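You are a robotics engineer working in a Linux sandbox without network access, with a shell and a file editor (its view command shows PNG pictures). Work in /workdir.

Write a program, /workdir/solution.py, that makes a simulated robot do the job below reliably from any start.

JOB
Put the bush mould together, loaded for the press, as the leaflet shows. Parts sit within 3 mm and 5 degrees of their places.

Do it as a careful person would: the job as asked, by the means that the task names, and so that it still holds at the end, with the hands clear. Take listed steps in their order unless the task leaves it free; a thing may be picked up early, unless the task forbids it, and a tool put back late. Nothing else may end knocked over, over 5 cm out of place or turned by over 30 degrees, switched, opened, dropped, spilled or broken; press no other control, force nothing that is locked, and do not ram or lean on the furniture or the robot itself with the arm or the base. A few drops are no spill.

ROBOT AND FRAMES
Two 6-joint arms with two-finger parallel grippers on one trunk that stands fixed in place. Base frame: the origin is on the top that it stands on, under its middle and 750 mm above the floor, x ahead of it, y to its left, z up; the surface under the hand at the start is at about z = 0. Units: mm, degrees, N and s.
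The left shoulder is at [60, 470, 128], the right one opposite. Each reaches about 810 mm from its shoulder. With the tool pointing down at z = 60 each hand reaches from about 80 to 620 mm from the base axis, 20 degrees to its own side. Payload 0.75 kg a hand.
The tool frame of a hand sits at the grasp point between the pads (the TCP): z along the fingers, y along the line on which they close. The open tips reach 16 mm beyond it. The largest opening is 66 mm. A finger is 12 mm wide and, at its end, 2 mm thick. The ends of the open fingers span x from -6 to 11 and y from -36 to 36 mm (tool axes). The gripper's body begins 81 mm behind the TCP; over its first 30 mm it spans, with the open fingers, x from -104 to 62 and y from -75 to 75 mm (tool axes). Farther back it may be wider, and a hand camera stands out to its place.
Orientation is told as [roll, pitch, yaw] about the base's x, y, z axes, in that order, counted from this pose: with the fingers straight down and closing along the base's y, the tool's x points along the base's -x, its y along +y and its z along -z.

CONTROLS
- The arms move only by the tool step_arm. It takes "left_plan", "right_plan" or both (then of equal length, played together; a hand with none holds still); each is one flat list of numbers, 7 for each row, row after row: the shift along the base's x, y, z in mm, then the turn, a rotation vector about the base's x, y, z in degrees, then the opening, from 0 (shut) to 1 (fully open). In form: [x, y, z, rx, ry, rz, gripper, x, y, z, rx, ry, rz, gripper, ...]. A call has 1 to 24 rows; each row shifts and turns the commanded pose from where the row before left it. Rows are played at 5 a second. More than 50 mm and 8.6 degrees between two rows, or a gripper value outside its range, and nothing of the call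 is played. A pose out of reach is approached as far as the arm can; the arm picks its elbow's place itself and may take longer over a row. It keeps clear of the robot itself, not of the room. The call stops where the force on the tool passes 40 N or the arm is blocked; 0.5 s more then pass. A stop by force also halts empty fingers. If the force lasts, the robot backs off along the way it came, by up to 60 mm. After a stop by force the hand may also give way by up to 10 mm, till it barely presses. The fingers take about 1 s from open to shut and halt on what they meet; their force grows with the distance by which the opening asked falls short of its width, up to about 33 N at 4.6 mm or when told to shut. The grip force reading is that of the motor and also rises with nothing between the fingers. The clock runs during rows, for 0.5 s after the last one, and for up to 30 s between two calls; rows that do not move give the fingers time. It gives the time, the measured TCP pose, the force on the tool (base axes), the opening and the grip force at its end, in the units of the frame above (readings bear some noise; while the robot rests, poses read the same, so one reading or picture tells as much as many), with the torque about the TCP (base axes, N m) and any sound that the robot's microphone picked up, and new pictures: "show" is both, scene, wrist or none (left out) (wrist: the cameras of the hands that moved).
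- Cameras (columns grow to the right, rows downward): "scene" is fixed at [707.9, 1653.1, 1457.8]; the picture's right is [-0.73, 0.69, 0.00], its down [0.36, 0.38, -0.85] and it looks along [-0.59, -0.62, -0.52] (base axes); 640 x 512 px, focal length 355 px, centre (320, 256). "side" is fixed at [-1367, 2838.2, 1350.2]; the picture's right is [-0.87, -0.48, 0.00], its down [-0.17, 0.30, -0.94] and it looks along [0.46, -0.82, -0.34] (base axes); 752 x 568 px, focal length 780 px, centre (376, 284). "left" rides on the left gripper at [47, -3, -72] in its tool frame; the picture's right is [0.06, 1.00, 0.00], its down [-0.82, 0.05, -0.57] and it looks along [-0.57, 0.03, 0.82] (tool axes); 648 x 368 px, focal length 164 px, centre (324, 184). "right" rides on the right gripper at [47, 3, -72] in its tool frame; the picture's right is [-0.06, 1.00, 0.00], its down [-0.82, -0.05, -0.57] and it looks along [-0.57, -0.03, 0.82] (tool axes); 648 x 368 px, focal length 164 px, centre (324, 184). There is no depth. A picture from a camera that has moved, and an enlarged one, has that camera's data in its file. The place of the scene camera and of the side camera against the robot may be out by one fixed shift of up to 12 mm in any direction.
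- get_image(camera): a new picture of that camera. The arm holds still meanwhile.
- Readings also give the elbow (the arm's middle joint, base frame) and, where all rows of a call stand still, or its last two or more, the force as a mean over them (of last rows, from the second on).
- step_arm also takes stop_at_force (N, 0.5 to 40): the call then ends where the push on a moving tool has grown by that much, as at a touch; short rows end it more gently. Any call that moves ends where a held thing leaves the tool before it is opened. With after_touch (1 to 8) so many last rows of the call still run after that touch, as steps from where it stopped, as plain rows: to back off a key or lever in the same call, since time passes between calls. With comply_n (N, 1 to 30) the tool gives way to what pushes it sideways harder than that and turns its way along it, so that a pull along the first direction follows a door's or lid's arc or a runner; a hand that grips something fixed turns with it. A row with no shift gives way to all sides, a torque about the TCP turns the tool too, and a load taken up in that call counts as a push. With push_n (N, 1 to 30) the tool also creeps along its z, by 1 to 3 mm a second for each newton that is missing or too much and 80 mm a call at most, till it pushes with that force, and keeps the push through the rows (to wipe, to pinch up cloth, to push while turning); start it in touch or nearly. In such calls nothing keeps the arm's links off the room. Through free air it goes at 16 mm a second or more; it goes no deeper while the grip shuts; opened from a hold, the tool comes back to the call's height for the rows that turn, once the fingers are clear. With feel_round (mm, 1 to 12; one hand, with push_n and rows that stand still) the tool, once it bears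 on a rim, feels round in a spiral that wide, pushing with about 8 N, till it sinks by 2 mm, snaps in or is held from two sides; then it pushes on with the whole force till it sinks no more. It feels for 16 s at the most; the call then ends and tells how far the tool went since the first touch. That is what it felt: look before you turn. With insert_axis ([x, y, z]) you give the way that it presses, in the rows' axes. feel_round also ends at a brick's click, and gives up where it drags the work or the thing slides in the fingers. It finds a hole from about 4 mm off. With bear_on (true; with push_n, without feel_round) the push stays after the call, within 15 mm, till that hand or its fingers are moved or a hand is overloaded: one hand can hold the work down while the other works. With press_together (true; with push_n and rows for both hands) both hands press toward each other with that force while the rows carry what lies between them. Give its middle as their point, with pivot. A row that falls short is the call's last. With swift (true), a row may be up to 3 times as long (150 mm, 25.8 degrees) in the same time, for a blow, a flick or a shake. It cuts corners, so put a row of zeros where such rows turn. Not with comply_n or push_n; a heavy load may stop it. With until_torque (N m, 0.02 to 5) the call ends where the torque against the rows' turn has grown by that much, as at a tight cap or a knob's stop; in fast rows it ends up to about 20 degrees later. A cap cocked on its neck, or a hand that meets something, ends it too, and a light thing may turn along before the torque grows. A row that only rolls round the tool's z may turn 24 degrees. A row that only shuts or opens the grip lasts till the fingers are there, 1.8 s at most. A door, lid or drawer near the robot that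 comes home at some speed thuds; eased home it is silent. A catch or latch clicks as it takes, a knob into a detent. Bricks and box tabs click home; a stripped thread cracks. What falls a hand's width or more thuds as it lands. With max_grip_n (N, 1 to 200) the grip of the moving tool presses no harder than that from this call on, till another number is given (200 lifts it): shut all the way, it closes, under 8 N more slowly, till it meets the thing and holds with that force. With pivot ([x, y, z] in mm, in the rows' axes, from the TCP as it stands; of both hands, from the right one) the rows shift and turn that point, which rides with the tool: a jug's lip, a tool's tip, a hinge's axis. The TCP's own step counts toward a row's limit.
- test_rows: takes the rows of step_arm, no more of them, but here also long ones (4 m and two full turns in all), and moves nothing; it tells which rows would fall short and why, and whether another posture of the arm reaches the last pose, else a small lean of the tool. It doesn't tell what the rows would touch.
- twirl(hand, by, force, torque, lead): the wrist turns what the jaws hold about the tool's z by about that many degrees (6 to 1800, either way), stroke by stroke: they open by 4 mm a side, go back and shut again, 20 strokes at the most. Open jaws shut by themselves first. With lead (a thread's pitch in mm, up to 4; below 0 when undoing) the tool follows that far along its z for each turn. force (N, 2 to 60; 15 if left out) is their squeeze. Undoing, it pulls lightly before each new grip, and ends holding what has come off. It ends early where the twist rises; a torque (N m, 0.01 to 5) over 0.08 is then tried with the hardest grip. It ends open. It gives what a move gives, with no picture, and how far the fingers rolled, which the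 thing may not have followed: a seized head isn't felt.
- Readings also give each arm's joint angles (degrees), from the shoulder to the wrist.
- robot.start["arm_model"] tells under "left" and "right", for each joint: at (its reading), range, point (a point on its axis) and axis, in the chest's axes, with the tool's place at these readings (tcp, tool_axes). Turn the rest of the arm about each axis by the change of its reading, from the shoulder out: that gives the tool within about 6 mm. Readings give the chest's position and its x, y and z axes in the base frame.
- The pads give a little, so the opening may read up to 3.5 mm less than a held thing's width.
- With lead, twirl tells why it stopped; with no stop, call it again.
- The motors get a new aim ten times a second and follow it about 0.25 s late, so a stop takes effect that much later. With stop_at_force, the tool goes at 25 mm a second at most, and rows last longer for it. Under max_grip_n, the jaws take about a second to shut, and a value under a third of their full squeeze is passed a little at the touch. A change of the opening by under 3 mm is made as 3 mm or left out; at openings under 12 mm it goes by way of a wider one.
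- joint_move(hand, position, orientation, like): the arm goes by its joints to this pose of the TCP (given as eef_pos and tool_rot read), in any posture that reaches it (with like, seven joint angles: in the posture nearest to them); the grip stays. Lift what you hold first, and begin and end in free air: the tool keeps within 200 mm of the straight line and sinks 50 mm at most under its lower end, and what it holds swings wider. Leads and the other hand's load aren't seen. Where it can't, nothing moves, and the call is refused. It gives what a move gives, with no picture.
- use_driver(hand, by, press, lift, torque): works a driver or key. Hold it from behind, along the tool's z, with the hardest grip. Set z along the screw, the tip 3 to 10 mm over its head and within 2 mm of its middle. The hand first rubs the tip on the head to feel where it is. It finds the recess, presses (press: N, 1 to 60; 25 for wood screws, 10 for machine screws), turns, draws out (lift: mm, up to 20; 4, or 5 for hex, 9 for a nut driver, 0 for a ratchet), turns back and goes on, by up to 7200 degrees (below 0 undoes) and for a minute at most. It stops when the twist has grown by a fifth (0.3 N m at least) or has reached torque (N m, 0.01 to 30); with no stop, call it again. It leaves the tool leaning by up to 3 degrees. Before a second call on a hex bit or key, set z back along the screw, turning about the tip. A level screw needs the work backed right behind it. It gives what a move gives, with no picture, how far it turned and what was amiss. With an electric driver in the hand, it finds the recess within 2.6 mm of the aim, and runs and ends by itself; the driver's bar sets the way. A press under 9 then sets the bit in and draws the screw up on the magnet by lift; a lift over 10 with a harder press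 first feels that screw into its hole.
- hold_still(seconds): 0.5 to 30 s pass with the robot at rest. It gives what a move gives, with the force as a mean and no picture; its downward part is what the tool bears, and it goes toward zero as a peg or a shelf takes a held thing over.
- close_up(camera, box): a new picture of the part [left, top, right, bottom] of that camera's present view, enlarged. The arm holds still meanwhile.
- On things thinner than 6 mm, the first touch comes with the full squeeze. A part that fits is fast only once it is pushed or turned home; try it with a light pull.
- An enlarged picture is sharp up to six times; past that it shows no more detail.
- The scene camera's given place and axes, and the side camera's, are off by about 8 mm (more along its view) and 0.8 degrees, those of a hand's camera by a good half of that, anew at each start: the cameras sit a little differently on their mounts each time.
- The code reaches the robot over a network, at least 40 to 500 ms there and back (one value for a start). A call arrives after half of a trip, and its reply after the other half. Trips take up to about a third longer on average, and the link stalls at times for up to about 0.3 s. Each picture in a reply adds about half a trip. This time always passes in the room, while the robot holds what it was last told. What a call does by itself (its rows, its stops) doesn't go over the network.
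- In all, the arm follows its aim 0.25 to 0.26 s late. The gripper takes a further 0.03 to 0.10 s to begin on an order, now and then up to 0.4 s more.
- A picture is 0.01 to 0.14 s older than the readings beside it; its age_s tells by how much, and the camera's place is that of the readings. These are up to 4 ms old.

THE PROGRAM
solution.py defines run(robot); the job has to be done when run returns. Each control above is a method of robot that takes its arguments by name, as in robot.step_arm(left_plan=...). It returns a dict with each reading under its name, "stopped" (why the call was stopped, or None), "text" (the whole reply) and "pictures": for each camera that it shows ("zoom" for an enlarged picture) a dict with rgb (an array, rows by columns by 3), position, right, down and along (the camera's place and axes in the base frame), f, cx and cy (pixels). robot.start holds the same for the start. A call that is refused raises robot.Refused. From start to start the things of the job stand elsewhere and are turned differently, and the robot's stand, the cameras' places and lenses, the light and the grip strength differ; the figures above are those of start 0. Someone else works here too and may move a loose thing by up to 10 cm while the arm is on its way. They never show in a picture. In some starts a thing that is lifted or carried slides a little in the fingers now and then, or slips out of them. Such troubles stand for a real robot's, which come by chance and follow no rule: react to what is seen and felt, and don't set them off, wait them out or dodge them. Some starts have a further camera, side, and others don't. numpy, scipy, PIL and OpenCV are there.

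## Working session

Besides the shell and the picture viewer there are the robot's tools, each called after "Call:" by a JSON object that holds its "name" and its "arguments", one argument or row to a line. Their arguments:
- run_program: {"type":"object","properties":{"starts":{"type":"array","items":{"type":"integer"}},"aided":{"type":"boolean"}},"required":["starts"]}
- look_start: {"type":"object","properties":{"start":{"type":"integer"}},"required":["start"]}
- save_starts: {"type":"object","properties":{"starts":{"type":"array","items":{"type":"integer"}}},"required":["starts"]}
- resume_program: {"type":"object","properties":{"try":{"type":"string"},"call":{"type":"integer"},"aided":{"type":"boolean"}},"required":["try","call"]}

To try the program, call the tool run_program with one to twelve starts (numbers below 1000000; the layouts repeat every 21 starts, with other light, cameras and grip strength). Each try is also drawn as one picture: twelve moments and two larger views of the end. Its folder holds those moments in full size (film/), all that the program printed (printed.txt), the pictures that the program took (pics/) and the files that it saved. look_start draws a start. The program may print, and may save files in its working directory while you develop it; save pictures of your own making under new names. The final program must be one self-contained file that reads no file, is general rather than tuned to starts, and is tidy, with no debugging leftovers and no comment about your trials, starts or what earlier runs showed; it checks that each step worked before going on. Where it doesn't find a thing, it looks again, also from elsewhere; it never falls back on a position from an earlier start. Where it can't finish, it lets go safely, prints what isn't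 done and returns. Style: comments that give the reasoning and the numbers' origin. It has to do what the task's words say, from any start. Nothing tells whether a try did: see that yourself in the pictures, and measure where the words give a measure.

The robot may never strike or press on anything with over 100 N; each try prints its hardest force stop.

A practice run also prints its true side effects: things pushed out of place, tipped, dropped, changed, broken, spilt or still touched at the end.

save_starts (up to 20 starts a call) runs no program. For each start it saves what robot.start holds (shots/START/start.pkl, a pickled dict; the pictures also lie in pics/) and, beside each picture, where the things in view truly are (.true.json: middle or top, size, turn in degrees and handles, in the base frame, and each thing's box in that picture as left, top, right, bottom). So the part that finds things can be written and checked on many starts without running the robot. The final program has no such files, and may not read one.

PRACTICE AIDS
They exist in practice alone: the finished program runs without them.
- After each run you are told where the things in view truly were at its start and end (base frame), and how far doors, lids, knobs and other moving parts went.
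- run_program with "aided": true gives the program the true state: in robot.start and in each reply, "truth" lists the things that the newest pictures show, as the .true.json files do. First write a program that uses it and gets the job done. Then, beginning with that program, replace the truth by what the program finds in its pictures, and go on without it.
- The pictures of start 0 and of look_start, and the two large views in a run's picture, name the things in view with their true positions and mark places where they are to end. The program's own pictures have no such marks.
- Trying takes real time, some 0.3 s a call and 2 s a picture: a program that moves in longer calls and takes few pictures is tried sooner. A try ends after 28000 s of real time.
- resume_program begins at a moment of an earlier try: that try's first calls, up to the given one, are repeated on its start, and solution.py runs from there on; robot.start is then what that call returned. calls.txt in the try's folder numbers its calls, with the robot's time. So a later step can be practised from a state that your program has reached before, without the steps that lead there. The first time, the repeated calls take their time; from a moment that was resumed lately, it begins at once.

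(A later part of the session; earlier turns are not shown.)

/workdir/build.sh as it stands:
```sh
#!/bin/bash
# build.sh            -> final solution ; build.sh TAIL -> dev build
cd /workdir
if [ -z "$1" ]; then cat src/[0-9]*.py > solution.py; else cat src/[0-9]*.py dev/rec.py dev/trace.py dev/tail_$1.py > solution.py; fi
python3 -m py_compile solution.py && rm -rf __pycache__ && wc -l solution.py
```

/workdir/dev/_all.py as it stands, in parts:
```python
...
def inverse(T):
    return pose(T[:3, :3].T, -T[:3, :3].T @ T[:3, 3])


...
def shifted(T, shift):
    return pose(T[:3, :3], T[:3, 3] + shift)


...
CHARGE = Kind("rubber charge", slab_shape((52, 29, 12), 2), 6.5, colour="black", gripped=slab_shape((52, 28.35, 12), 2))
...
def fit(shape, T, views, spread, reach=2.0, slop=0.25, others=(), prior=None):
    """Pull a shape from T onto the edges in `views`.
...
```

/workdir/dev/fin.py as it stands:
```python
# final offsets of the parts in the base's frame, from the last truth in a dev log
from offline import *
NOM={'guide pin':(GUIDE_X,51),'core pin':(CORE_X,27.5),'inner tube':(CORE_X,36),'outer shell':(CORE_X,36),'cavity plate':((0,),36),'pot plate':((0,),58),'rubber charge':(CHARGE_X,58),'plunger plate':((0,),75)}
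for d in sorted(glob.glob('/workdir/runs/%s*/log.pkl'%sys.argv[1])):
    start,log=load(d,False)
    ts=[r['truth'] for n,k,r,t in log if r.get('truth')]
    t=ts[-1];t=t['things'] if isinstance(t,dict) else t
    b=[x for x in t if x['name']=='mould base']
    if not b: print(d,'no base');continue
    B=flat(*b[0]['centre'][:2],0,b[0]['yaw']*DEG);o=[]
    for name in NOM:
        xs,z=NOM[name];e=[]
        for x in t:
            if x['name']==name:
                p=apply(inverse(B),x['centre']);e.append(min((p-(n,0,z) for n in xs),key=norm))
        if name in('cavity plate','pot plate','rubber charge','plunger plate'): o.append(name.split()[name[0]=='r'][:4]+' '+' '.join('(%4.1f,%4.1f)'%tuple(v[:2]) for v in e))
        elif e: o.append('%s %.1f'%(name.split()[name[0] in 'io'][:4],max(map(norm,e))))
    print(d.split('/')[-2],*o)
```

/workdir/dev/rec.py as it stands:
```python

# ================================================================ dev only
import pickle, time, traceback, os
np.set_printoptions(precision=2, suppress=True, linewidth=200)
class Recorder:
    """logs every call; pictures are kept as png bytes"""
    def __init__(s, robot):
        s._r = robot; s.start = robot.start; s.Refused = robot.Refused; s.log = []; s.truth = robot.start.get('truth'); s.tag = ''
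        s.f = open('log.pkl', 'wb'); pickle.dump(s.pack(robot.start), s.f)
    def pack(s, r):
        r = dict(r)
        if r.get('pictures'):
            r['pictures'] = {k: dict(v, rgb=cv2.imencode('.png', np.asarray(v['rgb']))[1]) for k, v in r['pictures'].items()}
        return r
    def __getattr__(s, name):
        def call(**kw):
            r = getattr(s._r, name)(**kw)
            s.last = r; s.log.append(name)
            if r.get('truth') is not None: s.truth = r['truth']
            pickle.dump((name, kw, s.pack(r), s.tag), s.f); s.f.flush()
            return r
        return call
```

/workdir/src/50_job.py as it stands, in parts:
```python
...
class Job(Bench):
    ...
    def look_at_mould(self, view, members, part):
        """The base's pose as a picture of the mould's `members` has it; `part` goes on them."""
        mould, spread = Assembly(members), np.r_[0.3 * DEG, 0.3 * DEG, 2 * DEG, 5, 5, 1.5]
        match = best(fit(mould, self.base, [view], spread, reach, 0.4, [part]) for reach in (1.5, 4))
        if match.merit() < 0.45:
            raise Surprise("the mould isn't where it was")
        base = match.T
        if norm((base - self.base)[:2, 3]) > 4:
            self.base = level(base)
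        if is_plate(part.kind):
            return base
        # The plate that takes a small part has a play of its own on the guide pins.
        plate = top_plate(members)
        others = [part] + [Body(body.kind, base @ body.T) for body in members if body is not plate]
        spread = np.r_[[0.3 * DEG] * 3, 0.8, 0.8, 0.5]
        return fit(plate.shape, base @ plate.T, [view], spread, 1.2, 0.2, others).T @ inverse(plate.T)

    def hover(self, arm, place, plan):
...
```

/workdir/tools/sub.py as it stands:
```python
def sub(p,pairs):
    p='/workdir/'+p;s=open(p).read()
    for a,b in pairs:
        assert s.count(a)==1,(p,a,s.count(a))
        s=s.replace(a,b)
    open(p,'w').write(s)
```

```bash
cd /workdir/tools; python3 - <<'E'
from sub import sub
sub('src/50_job.py',[
("""        return fit(plate.shape, base @ plate.T, [view], spread, 1.2, 0.2, others).T @ inverse(plate.T)
""","""        base = fit(plate.shape, base @ plate.T, [view], spread, 1.2, 0.2, others).T @ inverse(plate.T)
        if part.kind is CHARGE:
            # For the pot plate that is up to 2 mm lengthwise; a charge has room to make up half of it.
            along = base[:3, 0]
            return shifted(base, np.clip((self.base - base)[:3, 3] @ along / 2, -1.2, 1.2) * along)
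        return base
"""),
])
E
cd ..; grep -B14 -A2 '^Trying again: the fingers' runs/025_start25/trace.txt | cut -c1-170; for s in 21 23; do grep -B9 'charge came to rest' runs/025_start$s/trace.txt | cut -c1-150; done; grep -B12 'shell came to rest' runs/025_start29/trace.txt | cut -c1-150
```

```text
[ 265  837s]     slide z 56.9 [-0.1 -0.1  0. ] deg [ 0.  -0.7 -0.9] mm F [ 2.1 -4.   2.4] (0,)
[ 266  839s]     slide z 51.5 [-0.2 -0.1  0.1] deg [ 0.  -0.4  1.3] mm F [ 2.  -3.5  1.4] (0,)
[ 266  839s]   lower: True [-0.2 -0.1  0.1] deg [-0.3 -0.8  1.3] mm F [ 2.  -3.5  1.4]
[ 270  847s]     travel off [-0.8 -0.  -0. ] deg [-0.5 -2.1  7.9] mm
[ 271  848s]   SITS inner tube [ 0.1 -0.   0. ] deg [ 0.3 -0.  -0.2] mm home 0.73 raised 0.78
[ 271  848s]        #17 merits 0.81/394 0.73/179 0.73/255
[ 271  850s] PLAN inner tube 0.0 left from [268. 229.] ease 21.2/21.2 lean 0 
[ 273  856s]   look [-0.1  0.1 -0.1] deg [-0.3 -0.9 -0.4] mm #18 merits 0.71/274
[ 275  859s]     step off 2.03 z 45.3 [0.5 0.5 0. ] deg [-1.1  1.5 -1.3] mm F [-2.2  1.4  1.8] 
[ 276  860s]     step off 1.91 z 44.0 [-0.5 -0.2 -0.1] deg [ 1.1 -1.4  0.4] mm F [ 1.2 -1.9  2.3] 
[ 277  861s]     step off 1.15 z 43.6 [-0.3 -0.   0.1] deg [ 0.8 -0.8  0.1] mm F [ 0.2 -1.   1.1] 
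[ 279  863s]     step off 0.51 z 25.6 [-0.  -0.1  0.1] deg [-0.3  0.5  0.1] mm F [1.4 0.  3.1] 
[ 280  864s]   ! pick the fingers stand 0.0 mm apart, so they don't hold the inner tube 
[ 280  864s]   ! fill the fingers stand 0.0 mm apart, so they don't hold the inner tube 
Trying again: the fingers stand 0.0 mm apart, so they don't hold the inner tube.
[ 312  947s] stock: missing [] [244.6   5.3] [('pin block', [403, 9, 10]), ('leaflet', [456, -9, 3]), ('leaflet', [448, 730, 0]), ('cavity plate', [76, -234, 12]), ('pot 
[ 312  950s] PLAN inner tube 0.0 left from [290. 287.] ease 21.2/21.2 lean 0 
[ 447 1078s]     step off 0.76 z 22.2 [ 0.3  0.3 -0.2] deg [-0.  -0.8  0.1] mm F [0.  0.3 1.9] 
[ 448 1080s]   picked: opening 27.5 off [ 0.2 -0.3 -0.3] deg [ 0.  -0.  -0.5] mm
[ 450 1088s]     travel off [ 0.7 -0.2  0.4] deg [-0.6 -0.7 -6.9] mm
[ 451 1089s]   in hand [0.  0.1 0.2] deg [-0.3  0.1 -0.2] mm
[ 451 1089s]   aim: base [-0.2  0.6 -0.3] deg [ 0.5  0.8 -0.4] mm #40 merits 0.69/83 0.70/159 0.69/107 [ 66.  33.  67.   3.  72. -14.]
[ 453 1094s]     step off 0.26 z 90.3 [-0.3  0.2 -0. ] deg [ 0.1  0.4 -0.8] mm F [ 0.3 -1.   2. ] 
[ 454 1096s]     step off 1.00 z 85.7 [0.5 0.  0.1] deg [ 0.   0.8 -2.4] mm F [-3.6  9.8 -1. ] 
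[ 455 1097s]     step off 1.03 z 85.5 [ 0.3  0.3 -0.3] deg [-0.8 -0.5 -2.6] mm F [-4.2 10.5 -1.9] 
[ 456 1098s]     step off 0.68 z 83.5 [0.2 0.1 0.1] deg [ 0.  -0.8 -4.7] mm F [ 1.4 -4.   0.6] 
The rubber charge came to rest 11 mm above its place; aiming again.
[ 459 1128s]     step off 0.57 z 35.1 [ 0.1 -0.3 -0.1] deg [-0.3  0.5 -0.3] mm F [-0.7  0.2  3.6] 
[ 460 1129s]     step off 0.88 z 32.8 [0.1 0.  0. ] deg [-0.7  0.5  0.4] mm F [0.4 0.7 3. ] 
[ 462 1131s]     step off 1.84 z 21.7 [-0.   0.   0.2] deg [ 1.8  0.4 -0.1] mm F [-0.1 -0.1  3.5] 
[ 463 1131s]     step off 0.47 z 21.7 [-0.4  0.6  0.2] deg [ 0.6  0.2 -0.1] mm F [ 0.5 -0.9  1. ] 
[ 464 1133s]   picked: opening 27.7 off [-0.7  0.3  0.2] deg [-0.6  0.  -0.4] mm
[ 466 1140s]   in hand [ 0.   0.1 -0.2] deg [-0.4  0.1 -0.2] mm
[ 466 1141s]   aim: base [ 0.1  0.5 -0. ] deg [ 0.6 -0.9 -0.7] mm #41 merits 0.72/99 0.72/149 0.68/90 [ 63.  34.  65.   6.  71. -35.]
[ 468 1146s]     step off 0.72 z 86.6 [ 0.5 -0.2 -0.1] deg [-0.3  0.5 -4.3] mm F [ 2.1 -3.5  2.2] 
[ 469 1148s]     step off 0.35 z 83.4 [ 0.4 -0.2  0.3] deg [-0.2  0.1 -4.5] mm F [ 2.6 -6.3  1.9] 
The rubber charge came to rest 11 mm above its place; aiming again.
[ 446 1090s]     step off 2.38 z 77.3 [-0.7 -0.   0.1] deg [-0.  -2.  -0.3] mm F [ 0.8 -0.5  2.8] 
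[ 447 1094s]     step off 2.32 z 77.3 [-0.6 -0.   0.1] deg [-0.  -2.  -0.3] mm F [ 0.5 -2.2  3.3] 
[ 448 1098s]     step off 2.32 z 77.3 [-0.6 -0.   0.1] deg [-0.  -2.  -0.3] mm F [ 0.4 -1.1  3.8] 
[ 449 1103s]     step off 2.32 z 77.3 [-0.6 -0.   0.1] deg [-0.  -2.  -0.3] mm F [ 0.3 -1.6  3.9] 
[ 450 1107s]     step off 2.26 z 77.3 [-0.6  0.   0.1] deg [-0.  -1.9 -0.3] mm F [-0.5 -1.6  3.1] 
[ 451 1112s]     step off 2.25 z 77.3 [-0.6 -0.   0.1] deg [ 0.1 -1.9 -0.3] mm F [ 0.4 -1.5  3.5] 
[ 452 1116s]     step off 2.26 z 77.3 [-0.6  0.   0.1] deg [-0.  -1.9 -0.3] mm F [ 1.5 -3.   4.7] 
[ 453 1121s]     step off 2.07 z 77.3 [-0.7 -0.   0.1] deg [-0.  -1.7 -0.3] mm F [ 1.2 -2.7  3.9] 
[ 454 1125s]     step off 2.06 z 77.2 [-0.7 -0.   0.1] deg [-0.  -1.7 -0.4] mm F [ 1.7 -2.1  3.3] 
[ 455 1129s]     step off 2.00 z 77.2 [-0.7 -0.   0.1] deg [-0.  -1.7 -0.3] mm F [ 2.  -2.5  4.2] 
[ 456 1135s]     step off 2.00 z 77.2 [-0.7 -0.   0.1] deg [-0.  -1.7 -0.3] mm F [ 1.2 -2.6  5.4] 
[ 456 1135s]   enter: False
The outer shell came to rest 24 mm above its place; aiming again.
```

```bash
cd /workdir; ./build.sh job
```

```text
1910 solution.py
```

Call:
{"name": "run_program", "arguments": {
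  "starts": [33,34,35,36,37,38,39,40,49,52,61,46],
  "aided": true
}}

```text
start 33: the program ran to its end; ended at 1306 s after 587 calls; force stops 0; side effects: none; picture: runs/027_start33/film.png
truly, at the start (base frame, mm): mould base middle [290.0, 20.0, 12.0], turned -90.0 degrees; guide pin middle [449.0, 129.0, 50.0], turned -91.0 degrees; guide pin middle [444.0, -79.0, 50.0], turned -91.0 degrees; core pin middle [504.0, -219.0, 20.0], turned 152.0 degrees; outer shell middle [169.0, 24.0, 12.0], turned 49.0 degrees; inner tube middle [379.0, 30.0, 12.0], turned 86.0 degrees; outer shell middle [350.0, 194.0, 12.0], turned -15.0 degrees; inner tube middle [208.0, 223.0, 12.0], turned -130.0 degrees; outer shell middle [247.0, 330.0, 12.0], turned 73.0 degrees; cavity plate middle [236.0, -230.0, 12.0], turned 93.0 degrees; pot plate middle [325.0, -263.0, 10.0], turned -84.0 degrees; rubber charge middle [360.0, 276.0, 6.0], turned 172.0 degrees; rubber charge middle [511.0, 328.0, 6.0], turned 150.0 degrees; plunger plate middle [419.0, -240.0, 11.0], turned -95.0 degrees; pin block middle [446.0, 25.0, 10.0], turned -91.0 degrees; leaflet middle [603.0, 26.0, 133.0], turned -92.0 degrees
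truly, at the end (base frame, mm): mould base middle [290.0, 20.0, 12.0], turned -90.0 degrees; guide pin middle [290.0, -65.0, 51.0], turned -117.0 degrees; guide pin middle [291.0, 107.0, 51.0], turned -78.0 degrees; inner tube middle [290.0, -27.0, 36.0], turned 160.0 degrees; outer shell middle [290.0, -26.0, 36.0], turned 36.0 degrees; inner tube middle [290.0, 67.0, 36.0], turned 55.0 degrees; outer shell middle [290.0, 67.0, 36.0], turned 121.0 degrees; inner tube middle [290.0, 20.0, 36.0], turned -129.0 degrees; outer shell middle [290.0, 21.0, 36.0], turned 45.0 degrees; cavity plate middle [290.0, 21.0, 36.0], turned 90.0 degrees; pot plate middle [291.0, 21.0, 58.0], turned 90.0 degrees; rubber charge middle [290.0, -7.0, 58.0], turned 89.0 degrees; rubber charge middle [291.0, 51.0, 58.0], turned 90.0 degrees; plunger plate middle [291.0, 22.0, 75.0], turned 90.0 degrees; set button middle [235.0, 407.0, 6.0], turned -40.0 degrees; set button middle [301.0, 407.0, 6.0], turned -80.0 degrees
Trying again: the outer shell isn't where it was.
Trying again: the left arm was stopped: stopped in row 14 (left hand): the held thing left the tool; the commanded pose is now the measured one.
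Trying again: the fingers stand 0.0 mm apart, so they don't hold the outer shell.
The mould is together and loaded.

start 34: the program ran to its end; ended at 1057 s after 497 calls; force stops 0; side effects: none; picture: runs/027_start34/film.png
truly, at the start (base frame, mm): mould base middle [250.0, 16.0, 12.0], turned -93.0 degrees; guide pin middle [365.0, 124.0, 50.0], turned -90.0 degrees; guide pin middle [365.0, -84.0, 50.0], turned -90.0 degrees; core pin middle [289.0, -127.0, 20.0], turned -14.0 degrees; inner tube middle [80.0, 5.0, 12.0], turned -97.0 degrees; outer shell middle [95.0, -57.0, 12.0], turned -35.0 degrees; core pin middle [169.0, 16.0, 20.0], turned 134.0 degrees; inner tube middle [369.0, 176.0, 12.0], turned -98.0 degrees; outer shell middle [110.0, 321.0, 12.0], turned 152.0 degrees; core pin middle [419.0, 27.0, 20.0], turned 174.0 degrees; inner tube middle [303.0, 334.0, 12.0], turned -56.0 degrees; outer shell middle [378.0, 352.0, 12.0], turned 26.0 degrees; cavity plate middle [65.0, -241.0, 12.0], turned 155.0 degrees; pot plate middle [260.0, -276.0, 10.0], turned -80.0 degrees; rubber charge middle [289.0, 277.0, 6.0], turned -36.0 degrees; rubber charge middle [85.0, 189.0, 6.0], turned -44.0 degrees
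truly, at the end (base frame, mm): mould base middle [250.0, 16.0, 12.0], turned -93.0 degrees; guide pin middle [254.0, 101.0, 51.0], turned -104.0 degrees; guide pin middle [245.0, -71.0, 51.0], turned -82.0 degrees; core pin middle [252.0, 63.0, 27.0], turned 11.0 degrees; outer shell middle [247.0, -31.0, 36.0], turned 44.0 degrees; core pin middle [250.0, 16.0, 27.0], turned 146.0 degrees; inner tube middle [250.0, 16.0, 36.0], turned -70.0 degrees; outer shell middle [251.0, 63.0, 36.0], turned 177.0 degrees; core pin middle [248.0, -31.0, 27.0], turned 121.0 degrees; inner tube middle [248.0, -31.0, 36.0], turned -117.0 degrees; outer shell middle [249.0, 16.0, 36.0], turned -23.0 degrees; cavity plate middle [249.0, 16.0, 36.0], turned 87.0 degrees; pot plate middle [249.0, 15.0, 58.0], turned -93.0 degrees; rubber charge middle [248.0, -13.0, 58.0], turned -92.0 degrees; rubber charge middle [252.0, 43.0, 58.0], turned -93.0 degrees; plunger plate middle [249.0, 14.0, 75.0], turned -93.0 degrees
The mould is together and loaded.

start 35: the program ran to its end; ended at 1031 s after 580 calls; force stops 0; side effects: none; picture: runs/027_start35/film.png
truly, at the start (base frame, mm): mould base middle [240.0, 20.0, 12.0], turned -90.0 degrees; guide pin middle [365.0, 124.0, 50.0], turned -90.0 degrees; guide pin middle [365.0, -84.0, 50.0], turned -90.0 degrees; core pin middle [107.0, -9.0, 20.0], turned 73.0 degrees; inner tube middle [421.0, 38.0, 12.0], turned -56.0 degrees; outer shell middle [209.0, 335.0, 12.0], turned 154.0 degrees; core pin middle [312.0, 95.0, 20.0], turned -136.0 degrees; inner tube middle [424.0, 137.0, 12.0], turned 84.0 degrees; outer shell middle [404.0, 342.0, 12.0], turned -168.0 degrees; core pin middle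 [100.0, -122.0, 20.0], turned -149.0 degrees; inner tube middle [148.0, 148.0, 12.0], turned -162.0 degrees; outer shell middle [205.0, 255.0, 12.0], turned 159.0 degrees; cavity plate middle [193.0, -230.0, 12.0], turned -88.0 degrees; pot plate middle [296.0, -226.0, 10.0], turned -83.0 degrees; rubber charge middle [97.0, 295.0, 6.0], turned -156.0 degrees; rubber charge middle [283.0, 252.0, 6.0], turned 24.0 degrees
truly, at the end (base frame, mm): mould base middle [240.0, 20.0, 12.0], turned -90.0 degrees; guide pin middle [239.0, 105.0, 51.0], turned -93.0 degrees; guide pin middle [240.0, -67.0, 51.0], turned -78.0 degrees; inner tube middle [240.0, 67.0, 36.0], turned 35.0 degrees; outer shell middle [240.0, -28.0, 36.0], turned 88.0 degrees; core pin middle [240.0, 20.0, 27.0], turned -150.0 degrees; inner tube middle [240.0, 20.0, 36.0], turned 172.0 degrees; outer shell middle [240.0, 19.0, 36.0], turned 148.0 degrees; inner tube middle [240.0, -27.0, 36.0], turned -175.0 degrees; outer shell middle [240.0, 66.0, 36.0], turned 135.0 degrees; cavity plate middle [240.0, 20.0, 36.0], turned 90.0 degrees; pot plate middle [240.0, 19.0, 58.0], turned -90.0 degrees; rubber charge middle [239.0, 48.0, 58.0], turned 90.0 degrees; rubber charge middle [240.0, -8.0, 58.0], turned -89.0 degrees; plunger plate middle [240.0, 19.0, 75.0], turned -90.0 degrees; set button middle [251.0, 407.0, 6.0], turned -80.0 degrees
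Trying again: the right arm was stopped: stopped in row 10 (right hand): the held thing left the tool; the commanded pose is now the measured one.
Trying again: the fingers stand 0.0 mm apart, so they don't hold the cavity plate.
Trying again: the outer shell isn't where it was.
The mould is together and loaded.

start 36: the program ran to its end; ended at 854 s after 508 calls; force stops 0; side effects: none; picture: runs/027_start36/film.png
truly, at the start (base frame, mm): mould base middle [249.0, 9.0, 12.0], turned -86.0 degrees; guide pin middle [365.0, 124.0, 50.0], turned -90.0 degrees; guide pin middle [365.0, -84.0, 50.0], turned -90.0 degrees; core pin middle [331.0, 41.0, 20.0], turned 37.0 degrees; inner tube middle [286.0, 187.0, 12.0], turned -93.0 degrees; outer shell middle [226.0, 237.0, 12.0], turned -107.0 degrees; core pin middle [454.0, -304.0, 20.0], turned 125.0 degrees; inner tube middle [346.0, 257.0, 12.0], turned 110.0 degrees; outer shell middle [230.0, 329.0, 12.0], turned -43.0 degrees; core pin middle [429.0, -70.0, 20.0], turned -102.0 degrees; inner tube middle [239.0, 154.0, 12.0], turned -92.0 degrees; outer shell middle [124.0, 236.0, 12.0], turned 59.0 degrees; cavity plate middle [63.0, -217.0, 12.0], turned -86.0 degrees; pot plate middle [229.0, -241.0, 10.0], turned -113.0 degrees; rubber charge middle [95.0, 25.0, 6.0], turned 38.0 degrees; rubber charge middle [130.0, 95.0, 6.0], turned 40.0 degrees
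truly, at the end (base frame, mm): mould base middle [249.0, 9.0, 12.0], turned -86.0 degrees; guide pin middle [244.0, 95.0, 51.0], turned -99.0 degrees; guide pin middle [255.0, -77.0, 51.0], turned -75.0 degrees; core pin middle [252.0, -37.0, 27.0], turned 15.0 degrees; inner tube middle [252.0, -37.0, 36.0], turned -134.0 degrees; outer shell middle [249.0, 9.0, 36.0], turned -112.0 degrees; core pin middle [249.0, 9.0, 27.0], turned 171.0 degrees; inner tube middle [249.0, 9.0, 36.0], turned 65.0 degrees; outer shell middle [246.0, 56.0, 36.0], turned -101.0 degrees; core pin middle [246.0, 56.0, 27.0], turned -53.0 degrees; inner tube middle [246.0, 56.0, 36.0], turned -102.0 degrees; outer shell middle [253.0, -38.0, 36.0], turned 47.0 degrees; cavity plate middle [250.0, 9.0, 36.0], turned -86.0 degrees; pot plate middle [249.0, 9.0, 58.0], turned -86.0 degrees; rubber charge middle [247.0, 38.0, 58.0], turned 94.0 degrees; rubber charge middle [250.0, -19.0, 58.0], turned 94.0 degrees
The mould is together and loaded.

start 37: the program ran to its end; ended at 1025 s after 582 calls; force stops 0; side effects: none; picture: runs/027_start37/film.png
truly, at the start (base frame, mm): mould base middle [305.0, -27.0, 12.0], turned -84.0 degrees; guide pin middle [415.0, 74.0, 50.0], turned -90.0 degrees; guide pin middle [415.0, -134.0, 50.0], turned -90.0 degrees; core pin middle [106.0, -45.0, 20.0], turned 160.0 degrees; inner tube middle [37.0, 71.0, 12.0], turned 42.0 degrees; outer shell middle [256.0, 170.0, 12.0], turned 106.0 degrees; core pin middle [363.0, -170.0, 20.0], turned 0.0 degrees; inner tube middle [219.0, -32.0, 12.0], turned -142.0 degrees; outer shell middle [174.0, 26.0, 12.0], turned 145.0 degrees; core pin middle [322.0, 148.0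, 20.0], turned -74.0 degrees; inner tube middle [482.0, 316.0, 12.0], turned -179.0 degrees; outer shell middle [313.0, 269.0, 12.0], turned 78.0 degrees; cavity plate middle [99.0, -223.0, 12.0], turned 3.0 degrees; pot plate middle [296.0, -309.0, 10.0], turned -102.0 degrees; rubber charge middle [434.0, 234.0, 6.0], turned -102.0 degrees; rubber charge middle [153.0, 322.0, 6.0], turned -89.0 degrees
truly, at the end (base frame, mm): mould base middle [305.0, -27.0, 12.0], turned -84.0 degrees; guide pin middle [296.0, 58.0, 51.0], turned -106.0 degrees; guide pin middle [314.0, -113.0, 51.0], turned -76.0 degrees; inner tube middle [300.0, 19.0, 36.0], turned -67.0 degrees; outer shell middle [301.0, 20.0, 36.0], turned 80.0 degrees; core pin middle [306.0, -27.0, 27.0], turned 24.0 degrees; inner tube middle [310.0, -74.0, 36.0], turned -134.0 degrees; outer shell middle [310.0, -74.0, 36.0], turned 163.0 degrees; core pin middle [310.0, -74.0, 27.0], turned -111.0 degrees; inner tube middle [306.0, -28.0, 36.0], turned -175.0 degrees; outer shell middle [305.0, -27.0, 36.0], turned 144.0 degrees; cavity plate middle [305.0, -27.0, 36.0], turned 96.0 degrees; pot plate middle [305.0, -28.0, 58.0], turned -84.0 degrees; rubber charge middle [308.0, -55.0, 58.0], turned -84.0 degrees; rubber charge middle [303.0, 1.0, 58.0], turned -84.0 degrees; plunger plate middle [305.0, -28.0, 75.0], turned -84.0 degrees
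The core pin came to rest 15 mm above its place; aiming again.
Trying again: the inner tube isn't where it was.
The mould is together and loaded.

start 38: the program ran to its end; ended at 907 s after 516 calls; force stops 0; side effects: none; picture: runs/027_start38/film.png
truly, at the start (base frame, mm): mould base middle [272.0, -2.0, 12.0], turned -93.0 degrees; guide pin middle [425.0, 82.0, 50.0], turned -89.0 degrees; guide pin middle [429.0, -126.0, 50.0], turned -89.0 degrees; core pin middle [211.0, -140.0, 20.0], turned -35.0 degrees; inner tube middle [302.0, 295.0, 12.0], turned 56.0 degrees; outer shell middle [144.0, 219.0, 12.0], turned 142.0 degrees; core pin middle [476.0, 25.0, 20.0], turned 98.0 degrees; inner tube middle [466.0, 291.0, 12.0], turned 53.0 degrees; outer shell middle [381.0, 339.0, 12.0], turned 106.0 degrees; core pin middle [366.0, 15.0, 20.0], turned -23.0 degrees; inner tube middle [321.0, 201.0, 12.0], turned -83.0 degrees; outer shell middle [107.0, 314.0, 12.0], turned -65.0 degrees; cavity plate middle [92.0, -208.0, 12.0], turned -88.0 degrees; pot plate middle [328.0, -308.0, 10.0], turned -79.0 degrees; rubber charge middle [161.0, 96.0, 6.0], turned 128.0 degrees; rubber charge middle [418.0, 163.0, 6.0], turned 138.0 degrees
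truly, at the end (base frame, mm): mould base middle [272.0, -2.0, 12.0], turned -93.0 degrees; guide pin middle [277.0, 83.0, 51.0], turned -105.0 degrees; guide pin middle [266.0, -89.0, 51.0], turned -60.0 degrees; core pin middle [272.0, -2.0, 27.0], turned -37.0 degrees; inner tube middle [272.0, -2.0, 36.0], turned 21.0 degrees; outer shell middle [272.0, -2.0, 36.0], turned 156.0 degrees; core pin middle [275.0, 45.0, 27.0], turned -127.0 degrees; inner tube middle [274.0, 45.0, 36.0], turned 155.0 degrees; outer shell middle [269.0, -49.0, 36.0], turned 40.0 degrees; core pin middle [269.0, -49.0, 27.0], turned -70.0 degrees; inner tube middle [269.0, -49.0, 36.0], turned 48.0 degrees; outer shell middle [275.0, 44.0, 36.0], turned -65.0 degrees; cavity plate middle [272.0, -3.0, 36.0], turned -94.0 degrees; pot plate middle [272.0, -3.0, 58.0], turned -94.0 degrees; rubber charge middle [274.0, 26.0, 58.0], turned 87.0 degrees; rubber charge middle [270.0, -31.0, 58.0], turned 87.0 degrees
Trying again: the rubber charge isn't where it was.
The mould is together and loaded.

start 39: the program ran to its end; ended at 1005 s after 536 calls; force stops 0; side effects: none; picture: runs/027_start39/film.png
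truly, at the start (base frame, mm): mould base middle [310.0, -5.0, 12.0], turned -88.0 degrees; guide pin middle [406.0, 77.0, 50.0], turned -80.0 degrees; guide pin middle [441.0, -128.0, 50.0], turned -80.0 degrees; core pin middle [428.0, 256.0, 20.0], turned -6.0 degrees; inner tube middle [280.0, 242.0, 12.0], turned 132.0 degrees; outer shell middle [197.0, -104.0, 12.0], turned -167.0 degrees; core pin middle [478.0, 161.0, 20.0], turned -158.0 degrees; inner tube middle [317.0, 138.0, 12.0], turned -72.0 degrees; outer shell middle [370.0, 146.0, 12.0], turned -105.0 degrees; core pin middle [231.0, 61.0, 20.0], turned -146.0 degrees; inner tube middle [376.0, 288.0, 12.0], turned -146.0 degrees; outer shell middle [208.0, 217.0, 12.0], turned 12.0 degrees; cavity plate middle [140.0, -288.0, 12.0], turned -157.0 degrees; pot plate middle [319.0, -282.0, 10.0], turned -103.0 degrees; rubber charge middle [154.0, -2.0, 6.0], turned 156.0 degrees; rubber charge middle [135.0, 109.0, 6.0], turned 16.0 degrees
truly, at the end (base frame, mm): mould base middle [310.0, -5.0, 12.0], turned -88.0 degrees; guide pin middle [307.0, 81.0, 51.0], turned -94.0 degrees; guide pin middle [313.0, -91.0, 51.0], turned -67.0 degrees; core pin middle [310.0, -5.0, 27.0], turned -34.0 degrees; inner tube middle [310.0, -5.0, 36.0], turned 118.0 degrees; outer shell middle [312.0, -52.0, 36.0], turned -146.0 degrees; core pin middle [309.0, 42.0, 27.0], turned 147.0 degrees; inner tube middle [309.0, 42.0, 36.0], turned 102.0 degrees; outer shell middle [309.0, 42.0, 36.0], turned -105.0 degrees; core pin middle [312.0, -52.0, 27.0], turned 54.0 degrees; inner tube middle [312.0, -52.0, 36.0], turned 158.0 degrees; outer shell middle [311.0, -5.0, 36.0], turned -1.0 degrees; cavity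 plate middle [310.0, -5.0, 36.0], turned -88.0 degrees; pot plate middle [310.0, -6.0, 58.0], turned -88.0 degrees; rubber charge middle [311.0, -34.0, 58.0], turned -88.0 degrees; rubber charge middle [309.0, 24.0, 58.0], turned 92.0 degrees
Trying again: the outer shell isn't where it was.
The mould is together and loaded.

start 40: the program ran to its end; ended at 1123 s after 540 calls; force stops 0; side effects: none; picture: runs/027_start40/film.png
truly, at the start (base frame, mm): mould base middle [271.0, -75.0, 12.0], turned -86.0 degrees; guide pin middle [365.0, 24.0, 50.0], turned -90.0 degrees; guide pin middle [365.0, -184.0, 50.0], turned -90.0 degrees; core pin middle [190.0, 247.0, 20.0], turned -93.0 degrees; inner tube middle [132.0, 143.0, 12.0], turned -2.0 degrees; outer shell middle [13.0, 193.0, 12.0], turned 166.0 degrees; core pin middle [128.0, 36.0, 20.0], turned -65.0 degrees; inner tube middle [168.0, -54.0, 12.0], turned 158.0 degrees; outer shell middle [387.0, 275.0, 12.0], turned -14.0 degrees; core pin middle [417.0, -194.0, 20.0], turned 148.0 degrees; inner tube middle [177.0, 128.0, 12.0], turned 85.0 degrees; outer shell middle [97.0, 90.0, 12.0], turned 150.0 degrees; cavity plate middle [44.0, -221.0, 12.0], turned -118.0 degrees; pot plate middle [272.0, -372.0, 10.0], turned -92.0 degrees; rubber charge middle [353.0, 100.0, 6.0], turned -130.0 degrees; rubber charge middle [486.0, 163.0, 6.0], turned -179.0 degrees
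truly, at the end (base frame, mm): mould base middle [271.0, -75.0, 12.0], turned -86.0 degrees; guide pin middle [265.0, 11.0, 51.0], turned -105.0 degrees; guide pin middle [277.0, -161.0, 51.0], turned -92.0 degrees; core pin middle [267.0, -28.0, 27.0], turned -120.0 degrees; inner tube middle [270.0, -75.0, 36.0], turned 8.0 degrees; outer shell middle [268.0, -28.0, 36.0], turned 172.0 degrees; core pin middle [274.0, -122.0, 27.0], turned -51.0 degrees; inner tube middle [274.0, -121.0, 36.0], turned 175.0 degrees; outer shell middle [271.0, -75.0, 36.0], turned -53.0 degrees; core pin middle [271.0, -75.0, 27.0], turned 170.0 degrees; inner tube middle [267.0, -28.0, 36.0], turned 75.0 degrees; outer shell middle [275.0, -121.0, 36.0], turned 158.0 degrees; cavity plate middle [271.0, -75.0, 36.0], turned -86.0 degrees; pot plate middle [271.0, -75.0, 58.0], turned -86.0 degrees; rubber charge middle [267.0, -46.0, 58.0], turned 95.0 degrees; rubber charge middle [273.0, -102.0, 58.0], turned 95.0 degrees
The mould is together and loaded.

start 49: the program ran to its end; ended at 1073 s after 609 calls; force stops 0; side effects: none; picture: runs/027_start49/film.png
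truly, at the start (base frame, mm): mould base middle [300.0, 21.0, 12.0], turned -92.0 degrees; guide pin middle [401.0, 90.0, 50.0], turned -86.0 degrees; guide pin middle [415.0, -118.0, 50.0], turned -86.0 degrees; core pin middle [470.0, -78.0, 20.0], turned 100.0 degrees; inner tube middle [336.0, 172.0, 12.0], turned 128.0 degrees; outer shell middle [154.0, -38.0, 12.0], turned -180.0 degrees; core pin middle [581.0, -304.0, 20.0], turned 165.0 degrees; inner tube middle [426.0, 140.0, 12.0], turned 152.0 degrees; outer shell middle [193.0, 55.0, 12.0], turned -102.0 degrees; core pin middle [247.0, -125.0, 20.0], turned 105.0 degrees; inner tube middle [189.0, 144.0, 12.0], turned 111.0 degrees; outer shell middle [303.0, 244.0, 12.0], turned 76.0 degrees; cavity plate middle [65.0, -144.0, 12.0], turned -20.0 degrees; pot plate middle [310.0, -289.0, 10.0], turned -82.0 degrees; rubber charge middle [192.0, 217.0, 6.0], turned -174.0 degrees; rubber charge middle [419.0, 310.0, 6.0], turned -150.0 degrees
truly, at the end (base frame, mm): mould base middle [300.0, 21.0, 12.0], turned -92.0 degrees; guide pin middle [303.0, 106.0, 51.0], turned -81.0 degrees; guide pin middle [296.0, -66.0, 51.0], turned -81.0 degrees; core pin middle [302.0, 68.0, 27.0], turned 135.0 degrees; inner tube middle [300.0, 21.0, 36.0], turned 156.0 degrees; outer shell middle [298.0, -27.0, 36.0], turned -173.0 degrees; core pin middle [298.0, -26.0, 27.0], turned 30.0 degrees; inner tube middle [302.0, 68.0, 36.0], turned 149.0 degrees; outer shell middle [299.0, 21.0, 36.0], turned -100.0 degrees; core pin middle [300.0, 21.0, 27.0], turned 121.0 degrees; inner tube middle [298.0, -26.0, 36.0], turned 87.0 degrees; outer shell middle [301.0, 67.0, 36.0], turned 26.0 degrees; cavity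 plate middle [300.0, 20.0, 36.0], turned -92.0 degrees; pot plate middle [299.0, 20.0, 58.0], turned -92.0 degrees; rubber charge middle [301.0, 49.0, 58.0], turned 87.0 degrees; rubber charge middle [298.0, -7.0, 58.0], turned 88.0 degrees
Trying again: the fingers met something on their way down to the core pin.
The mould is together and loaded.

start 52: the program ran to its end; ended at 957 s after 508 calls; force stops 0; side effects: none; picture: runs/027_start52/film.png
truly, at the start (base frame, mm): mould base middle [253.0, 23.0, 12.0], turned -102.0 degrees; guide pin middle [412.0, 86.0, 50.0], turned -92.0 degrees; guide pin middle [406.0, -121.0, 50.0], turned -92.0 degrees; core pin middle [463.0, 272.0, 20.0], turned -66.0 degrees; inner tube middle [380.0, 196.0, 12.0], turned -156.0 degrees; outer shell middle [94.0, 101.0, 12.0], turned -31.0 degrees; core pin middle [397.0, -179.0, 20.0], turned -55.0 degrees; inner tube middle [303.0, 399.0, 12.0], turned -144.0 degrees; outer shell middle [120.0, 31.0, 12.0], turned 11.0 degrees; core pin middle [62.0, -37.0, 20.0], turned -179.0 degrees; inner tube middle [207.0, 345.0, 12.0], turned 160.0 degrees; outer shell middle [307.0, 219.0, 12.0], turned 22.0 degrees; cavity plate middle [199.0, -228.0, 12.0], turned -99.0 degrees; pot plate middle [39.0, -187.0, 10.0], turned 115.0 degrees; rubber charge middle [60.0, 186.0, 6.0], turned 157.0 degrees; rubber charge middle [228.0, 195.0, 6.0], turned -70.0 degrees
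truly, at the end (base frame, mm): mould base middle [253.0, 23.0, 12.0], turned -102.0 degrees; guide pin middle [271.0, 107.0, 51.0], turned -91.0 degrees; guide pin middle [236.0, -62.0, 51.0], turned -74.0 degrees; core pin middle [253.0, 23.0, 27.0], turned -46.0 degrees; inner tube middle [253.0, 23.0, 36.0], turned 180.0 degrees; outer shell middle [253.0, 23.0, 36.0], turned -11.0 degrees; core pin middle [243.0, -23.0, 27.0], turned -23.0 degrees; inner tube middle [263.0, 69.0, 36.0], turned 127.0 degrees; outer shell middle [243.0, -23.0, 36.0], turned 22.0 degrees; core pin middle [263.0, 69.0, 27.0], turned 156.0 degrees; inner tube middle [243.0, -23.0, 36.0], turned 103.0 degrees; outer shell middle [263.0, 68.0, 36.0], turned -37.0 degrees; cavity plate middle [253.0, 22.0, 36.0], turned -102.0 degrees; pot plate middle [253.0, 22.0, 58.0], turned 78.0 degrees; rubber charge middle [248.0, -5.0, 58.0], turned 78.0 degrees; rubber charge middle [259.0, 51.0, 58.0], turned -102.0 degrees
The mould is together and loaded.

start 61: the program ran to its end; ended at 981 s after 539 calls; force stops 0; side effects: none; picture: runs/027_start61/film.png
truly, at the start (base frame, mm): mould base middle [271.0, -75.0, 12.0], turned -86.0 degrees; guide pin middle [365.0, 24.0, 50.0], turned -90.0 degrees; guide pin middle [365.0, -184.0, 50.0], turned -90.0 degrees; core pin middle [190.0, 247.0, 20.0], turned -93.0 degrees; inner tube middle [132.0, 143.0, 12.0], turned -2.0 degrees; outer shell middle [13.0, 193.0, 12.0], turned 166.0 degrees; core pin middle [128.0, 36.0, 20.0], turned -65.0 degrees; inner tube middle [168.0, -54.0, 12.0], turned 158.0 degrees; outer shell middle [387.0, 275.0, 12.0], turned -14.0 degrees; core pin middle [417.0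, -194.0, 20.0], turned 148.0 degrees; inner tube middle [177.0, 128.0, 12.0], turned 85.0 degrees; outer shell middle [97.0, 90.0, 12.0], turned 150.0 degrees; cavity plate middle [44.0, -221.0, 12.0], turned -118.0 degrees; pot plate middle [272.0, -372.0, 10.0], turned -92.0 degrees; rubber charge middle [353.0, 100.0, 6.0], turned -130.0 degrees; rubber charge middle [486.0, 163.0, 6.0], turned -179.0 degrees
truly, at the end (base frame, mm): mould base middle [271.0, -75.0, 12.0], turned -86.0 degrees; guide pin middle [264.0, 11.0, 51.0], turned -98.0 degrees; guide pin middle [277.0, -161.0, 51.0], turned -75.0 degrees; core pin middle [267.0, -28.0, 27.0], turned -120.0 degrees; inner tube middle [271.0, -75.0, 36.0], turned 7.0 degrees; outer shell middle [271.0, -75.0, 36.0], turned -163.0 degrees; core pin middle [274.0, -122.0, 27.0], turned -49.0 degrees; inner tube middle [274.0, -122.0, 36.0], turned 176.0 degrees; outer shell middle [267.0, -28.0, 36.0], turned -73.0 degrees; core pin middle [271.0, -75.0, 27.0], turned 149.0 degrees; inner tube middle [267.0, -27.0, 36.0], turned 57.0 degrees; outer shell middle [273.0, -122.0, 36.0], turned 159.0 degrees; cavity plate middle [270.0, -75.0, 36.0], turned -86.0 degrees; pot plate middle [270.0, -75.0, 58.0], turned -86.0 degrees; rubber charge middle [273.0, -104.0, 58.0], turned -86.0 degrees; rubber charge middle [269.0, -46.0, 58.0], turned 94.0 degrees
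Trying again: the inner tube isn't where it was.
The rubber charge came to rest 10 mm above its place; aiming again.
The mould is together and loaded.

start 46: the program ran to its end; ended at 1024 s after 597 calls; force stops 0; side effects: none; picture: runs/027_start46/film.png
truly, at the start (base frame, mm): mould base middle [242.0, 5.0, 12.0], turned -84.0 degrees; guide pin middle [406.0, 111.0, 50.0], turned -92.0 degrees; guide pin middle [397.0, -97.0, 50.0], turned -92.0 degrees; core pin middle [237.0, 155.0, 20.0], turned -12.0 degrees; inner tube middle [162.0, 257.0, 12.0], turned -78.0 degrees; outer shell middle [11.0, 126.0, 12.0], turned -148.0 degrees; core pin middle [311.0, 209.0, 20.0], turned 98.0 degrees; inner tube middle [81.0, 18.0, 12.0], turned -87.0 degrees; outer shell middle [346.0, 357.0, 12.0], turned 122.0 degrees; core pin middle [154.0, -14.0, 20.0], turned 13.0 degrees; inner tube middle [265.0, 228.0, 12.0], turned -139.0 degrees; outer shell middle [374.0, 188.0, 12.0], turned 175.0 degrees; cavity plate middle [74.0, -236.0, 12.0], turned -44.0 degrees; pot plate middle [253.0, -283.0, 10.0], turned -90.0 degrees; rubber charge middle [101.0, 145.0, 6.0], turned -116.0 degrees; rubber charge middle [461.0, 262.0, 6.0], turned 96.0 degrees
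truly, at the end (base frame, mm): mould base middle [242.0, 5.0, 12.0], turned -84.0 degrees; guide pin middle [233.0, 90.0, 51.0], turned -118.0 degrees; guide pin middle [251.0, -81.0, 51.0], turned -73.0 degrees; core pin middle [237.0, 52.0, 27.0], turned -34.0 degrees; inner tube middle [247.0, -42.0, 36.0], turned -103.0 degrees; outer shell middle [237.0, 51.0, 36.0], turned 173.0 degrees; core pin middle [247.0, -42.0, 27.0], turned 60.0 degrees; outer shell middle [243.0, 4.0, 36.0], turned 67.0 degrees; inner tube middle [243.0, 5.0, 36.0], turned -159.0 degrees; outer shell middle [247.0, -42.0, 36.0], turned -74.0 degrees; cavity plate middle [242.0, 4.0, 36.0], turned -84.0 degrees; pot plate middle [242.0, 5.0, 58.0], turned -84.0 degrees; rubber charge middle [245.0, -23.0, 58.0], turned -84.0 degrees; rubber charge middle [239.0, 34.0, 58.0], turned -84.0 degrees; plunger plate middle [242.0, 4.0, 75.0], turned 96.0 degrees; set button middle [251.0, 407.0, 6.0], turned -80.0 degrees
Trying again: the right arm was stopped: stopped in row 14 (right hand): the held thing left the tool; the commanded pose is now the measured one.
Trying again: the fingers stand 0.0 mm apart, so they don't hold the cavity plate.
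The outer shell came to rest 17 mm above its place; aiming again.
The mould is together and loaded.
```

```bash
cd /workdir/dev; python3 fin.py 027; cd ..; grep -B14 -A3 '^Trying again: the fingers met' runs/027_start49/trace.txt | cut -c1-170; grep -B16 'shell came to rest' runs/027_start46/trace.txt | cut -c1-150; ls runs/027_start46/film; ls /workdir/*.png /workdir/notes* 2>/dev/null
```

```text
027_start33 guid 1.4 tube 0.0 shel 1.0 cavi (-1.0, 0.0) pot (-1.0, 1.0) char (-1.5, 0.0) (-2.5, 1.0) plun (-2.0, 1.0)
027_start34 guid 1.2 core 0.7 tube 0.5 shel 1.5 cavi ( 0.1,-1.0) pot ( 1.1,-0.9) char ( 0.6,-0.5) ( 1.4, 0.6) plun 
027_start35 guid 1.4 core 0.5 tube 0.0 shel 1.0 cavi ( 0.0, 0.0) pot ( 1.0, 0.0) char ( 0.5,-1.0) (-0.5, 0.0) plun 
027_start36 guid 1.0 core 1.1 tube 0.9 shel 0.7 cavi ( 0.1, 1.0) pot ( 0.0, 0.0) char (-0.6, 0.0) (-0.5,-1.0) plun 
027_start37 guid 0.5 core 1.1 tube 1.4 shel 0.9 cavi ( 0.0, 0.0) pot ( 1.0,-0.1) char (-0.3, 0.1) ( 0.4, 0.9) plun 
027_start38 guid 1.9 core 0.7 tube 0.5 shel 1.1 cavi ( 1.0, 0.1) pot ( 1.0, 0.1) char ( 0.4, 0.5) ( 0.6,-0.5) plun 
027_start39 guid 0.1 core 0.8 tube 0.6 shel 1.0 cavi ( 0.0, 0.0) pot ( 1.0,-0.0) char ( 0.5,-0.0) (-0.5, 0.0) plun 
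027_start40 guid 0.2 core 0.9 tube 1.0 shel 1.1 cavi ( 0.0,-0.0) pot ( 0.0,-0.0) char (-0.7,-2.0) (-1.4, 0.1) plun 
027_start46 guid 0.5 core 0.6 tube 1.0 shel 1.4 cavi ( 1.0,-0.1) pot ( 0.0, 0.0) char (-0.3, 0.1) (-0.7, 0.0) plun 
027_start49 guid 1.5 core 0.6 tube 0.4 shel 1.2 cavi ( 1.0, 0.0) pot ( 1.0,-1.0) char ( 0.5, 0.0) (-0.4,-1.0) plun 
027_start52 guid 1.2 core 0.6 tube 0.2 shel 1.0 cavi ( 1.0, 0.2) pot ( 1.0, 0.2) char (-0.1, 0.9) (-0.1, 0.0) plun 
027_start61 guid 1.0 core 0.9 tube 1.3 shel 1.3 cavi (-0.1,-1.0) pot (-0.1,-1.0) char ( 0.6,-0.0) (-0.6, 0.0) plun 
[ 143  531s]     step off 0.12 z 98.2 [-0.2 -0.3 -0.3] deg [-0.6  0.2 -0.6] mm F [ 0.1 -1.7  1.5] (np.int64(0),)
[ 143  531s]   enter: True
[ 144  533s]     slide z 88.5 [-0.2 -0.3 -0. ] deg [-0.6  0.3  0.3] mm F [ 1.1 -1.6  6.9] (0,)
[ 144  533s]   lower: True [-0.2 -0.3 -0. ] deg [-0.9  0.4  0.9] mm F [ 1.1 -1.6  6.9]
[ 149  542s]   SITS guide pin [-0.1 -0.  -0. ] deg [0.1 0.3 0.3] mm home 0.75 raised 0.75
[ 149  542s]        #5 merits 0.77/251 0.77/250 0.75/94
[ 149  544s] PLAN core pin 47.0 right from [469. -81.] ease 19.9/19.9 lean 10 
[ 151  553s]     travel off [-0.5  0.8 -0.3] deg [  1.5  -0.  -12.5] mm
[ 152  554s]   look [ 0.1  0.3 -0.2] deg [ 0.6  0.5 -0.7] mm #6 merits 0.70/153
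[ 154  556s]     step off 0.89 z 60.6 [-0.2  0.3 -0.1] deg [ 0.5 -0.7 -3.1] mm F [3.8 4.1 1. ] 
[ 155  557s]     step off 1.22 z 59.2 [-0.3  0.4 -0.1] deg [-1.1 -0.3 -1.4] mm F [5.3 4.6 0.4] 
[ 157  560s]     step off 2.01 z 51.0 [ 0.8 -0.3  0.1] deg [ 1.1  1.4 10.5] mm F [0.6 1.  3.4] 
[ 157  560s]   ! pick the fingers met something on their way down to the core pin 
[ 157  560s]   ! fill the fingers met something on their way down to the core pin 
Trying again: the fingers met something on their way down to the core pin.
[ 175  585s]     travel off [0.1 0.4 0.2] deg [ 0.5 -3.6 -4.9] mm
[ 189  684s] stock: missing ['outer shell', 'inner tube'] [299.5  19.4] [('leaflet', [502, -51, 2]), ('leaflet', [728, 398, 0]), ('cavity plate', [64, -146, 14]), ('pot p
[ 220  788s] stock: missing [] [299.   19.2] [('pin block', [407, -15, 11]), ('leaflet', [500, -52, 4]), ('leaflet', [496, 678, 0]), ('cavity plate', [64, -145, 13]), ('p
[ 421  975s]     step off 2.41 z 77.0 [-0.5  0.3 -0.4] deg [ 0.9 -2.  -0.2] mm F [-1.1  2.1 -1.1] 
[ 422  976s]     step off 1.29 z 76.6 [-0.2  0.3  0. ] deg [ 1.1 -0.7 -0.6] mm F [-1.8  5.5 -0.6] 
[ 423  978s]     step off 1.04 z 76.4 [-0.2  0.4  0. ] deg [ 0.7 -0.9 -0.5] mm F [0.4 0.8 0.7] 
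[ 424  986s]     step off 1.03 z 76.3 [-0.2  0.4  0. ] deg [ 0.7 -0.9 -0.4] mm F [-0.4  1.7  1.5] 
[ 425  994s]     step off 0.99 z 76.3 [-0.2  0.4  0. ] deg [ 0.7 -0.8 -0.3] mm F [-0.7  1.7  2.5] 
[ 426 1002s]     step off 0.99 z 76.2 [-0.1  0.4  0. ] deg [ 0.7 -0.8 -0.4] mm F [-0.9  1.8  1.1] 
[ 427 1013s]     step off 0.98 z 76.2 [-0.1  0.4  0. ] deg [ 0.8 -0.7 -0.3] mm F [-0.9  2.3  2. ] 
[ 428 1021s]     step off 0.79 z 76.1 [-0.1  0.4  0.1] deg [ 0.8 -0.5 -0.4] mm F [-0.7  1.3  2. ] 
[ 429 1029s]     step off 0.90 z 74.9 [-0.1  0.4 -0. ] deg [ 0.9 -0.5  1.3] mm F [ 0.7  1.  13.3] (np.int64(4),)
[ 430 1036s]     step off 0.72 z 73.0 [0.  0.5 0. ] deg [0.9 0.4 0.5] mm F [-0.1  1.3 10.9] (np.int64(4),)
[ 430 1036s]   enter: True
[ 431 1043s]     slide z 70.4 [0.2 0.2 0. ] deg [0.  0.9 5.8] mm F [-1.5  7.1 12. ] (0,)
[ 432 1050s]     slide z 70.3 [0.2 0.2 0.1] deg [-0.   0.9  5.7] mm F [-2.3  7.  11.9] (0,)
[ 433 1057s]     slide z 70.2 [-0.   0.1  0.2] deg [-0.   0.8  5.6] mm F [-0.9  3.7 17.7] (4,)
[ 434 1064s]     slide z 69.9 [-0.2 -0.2 -0.1] deg [-0.1  0.8  5.3] mm F [-1.2  4.1 19.5] (8,)
[ 434 1064s]   lower: False [-0.2 -0.2 -0.1] deg [0.4 1.  5.3] mm F [-1.2  4.1 19.5]
The outer shell came to rest 17 mm above its place; aiming again.
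00_0s.png
01_49s.png
02_80s.png
03_117s.png
04_189s.png
05_240s.png
06_332s.png
07_414s.png
08_579s.png
09_797s.png
10_887s.png
11_1024s.png
```

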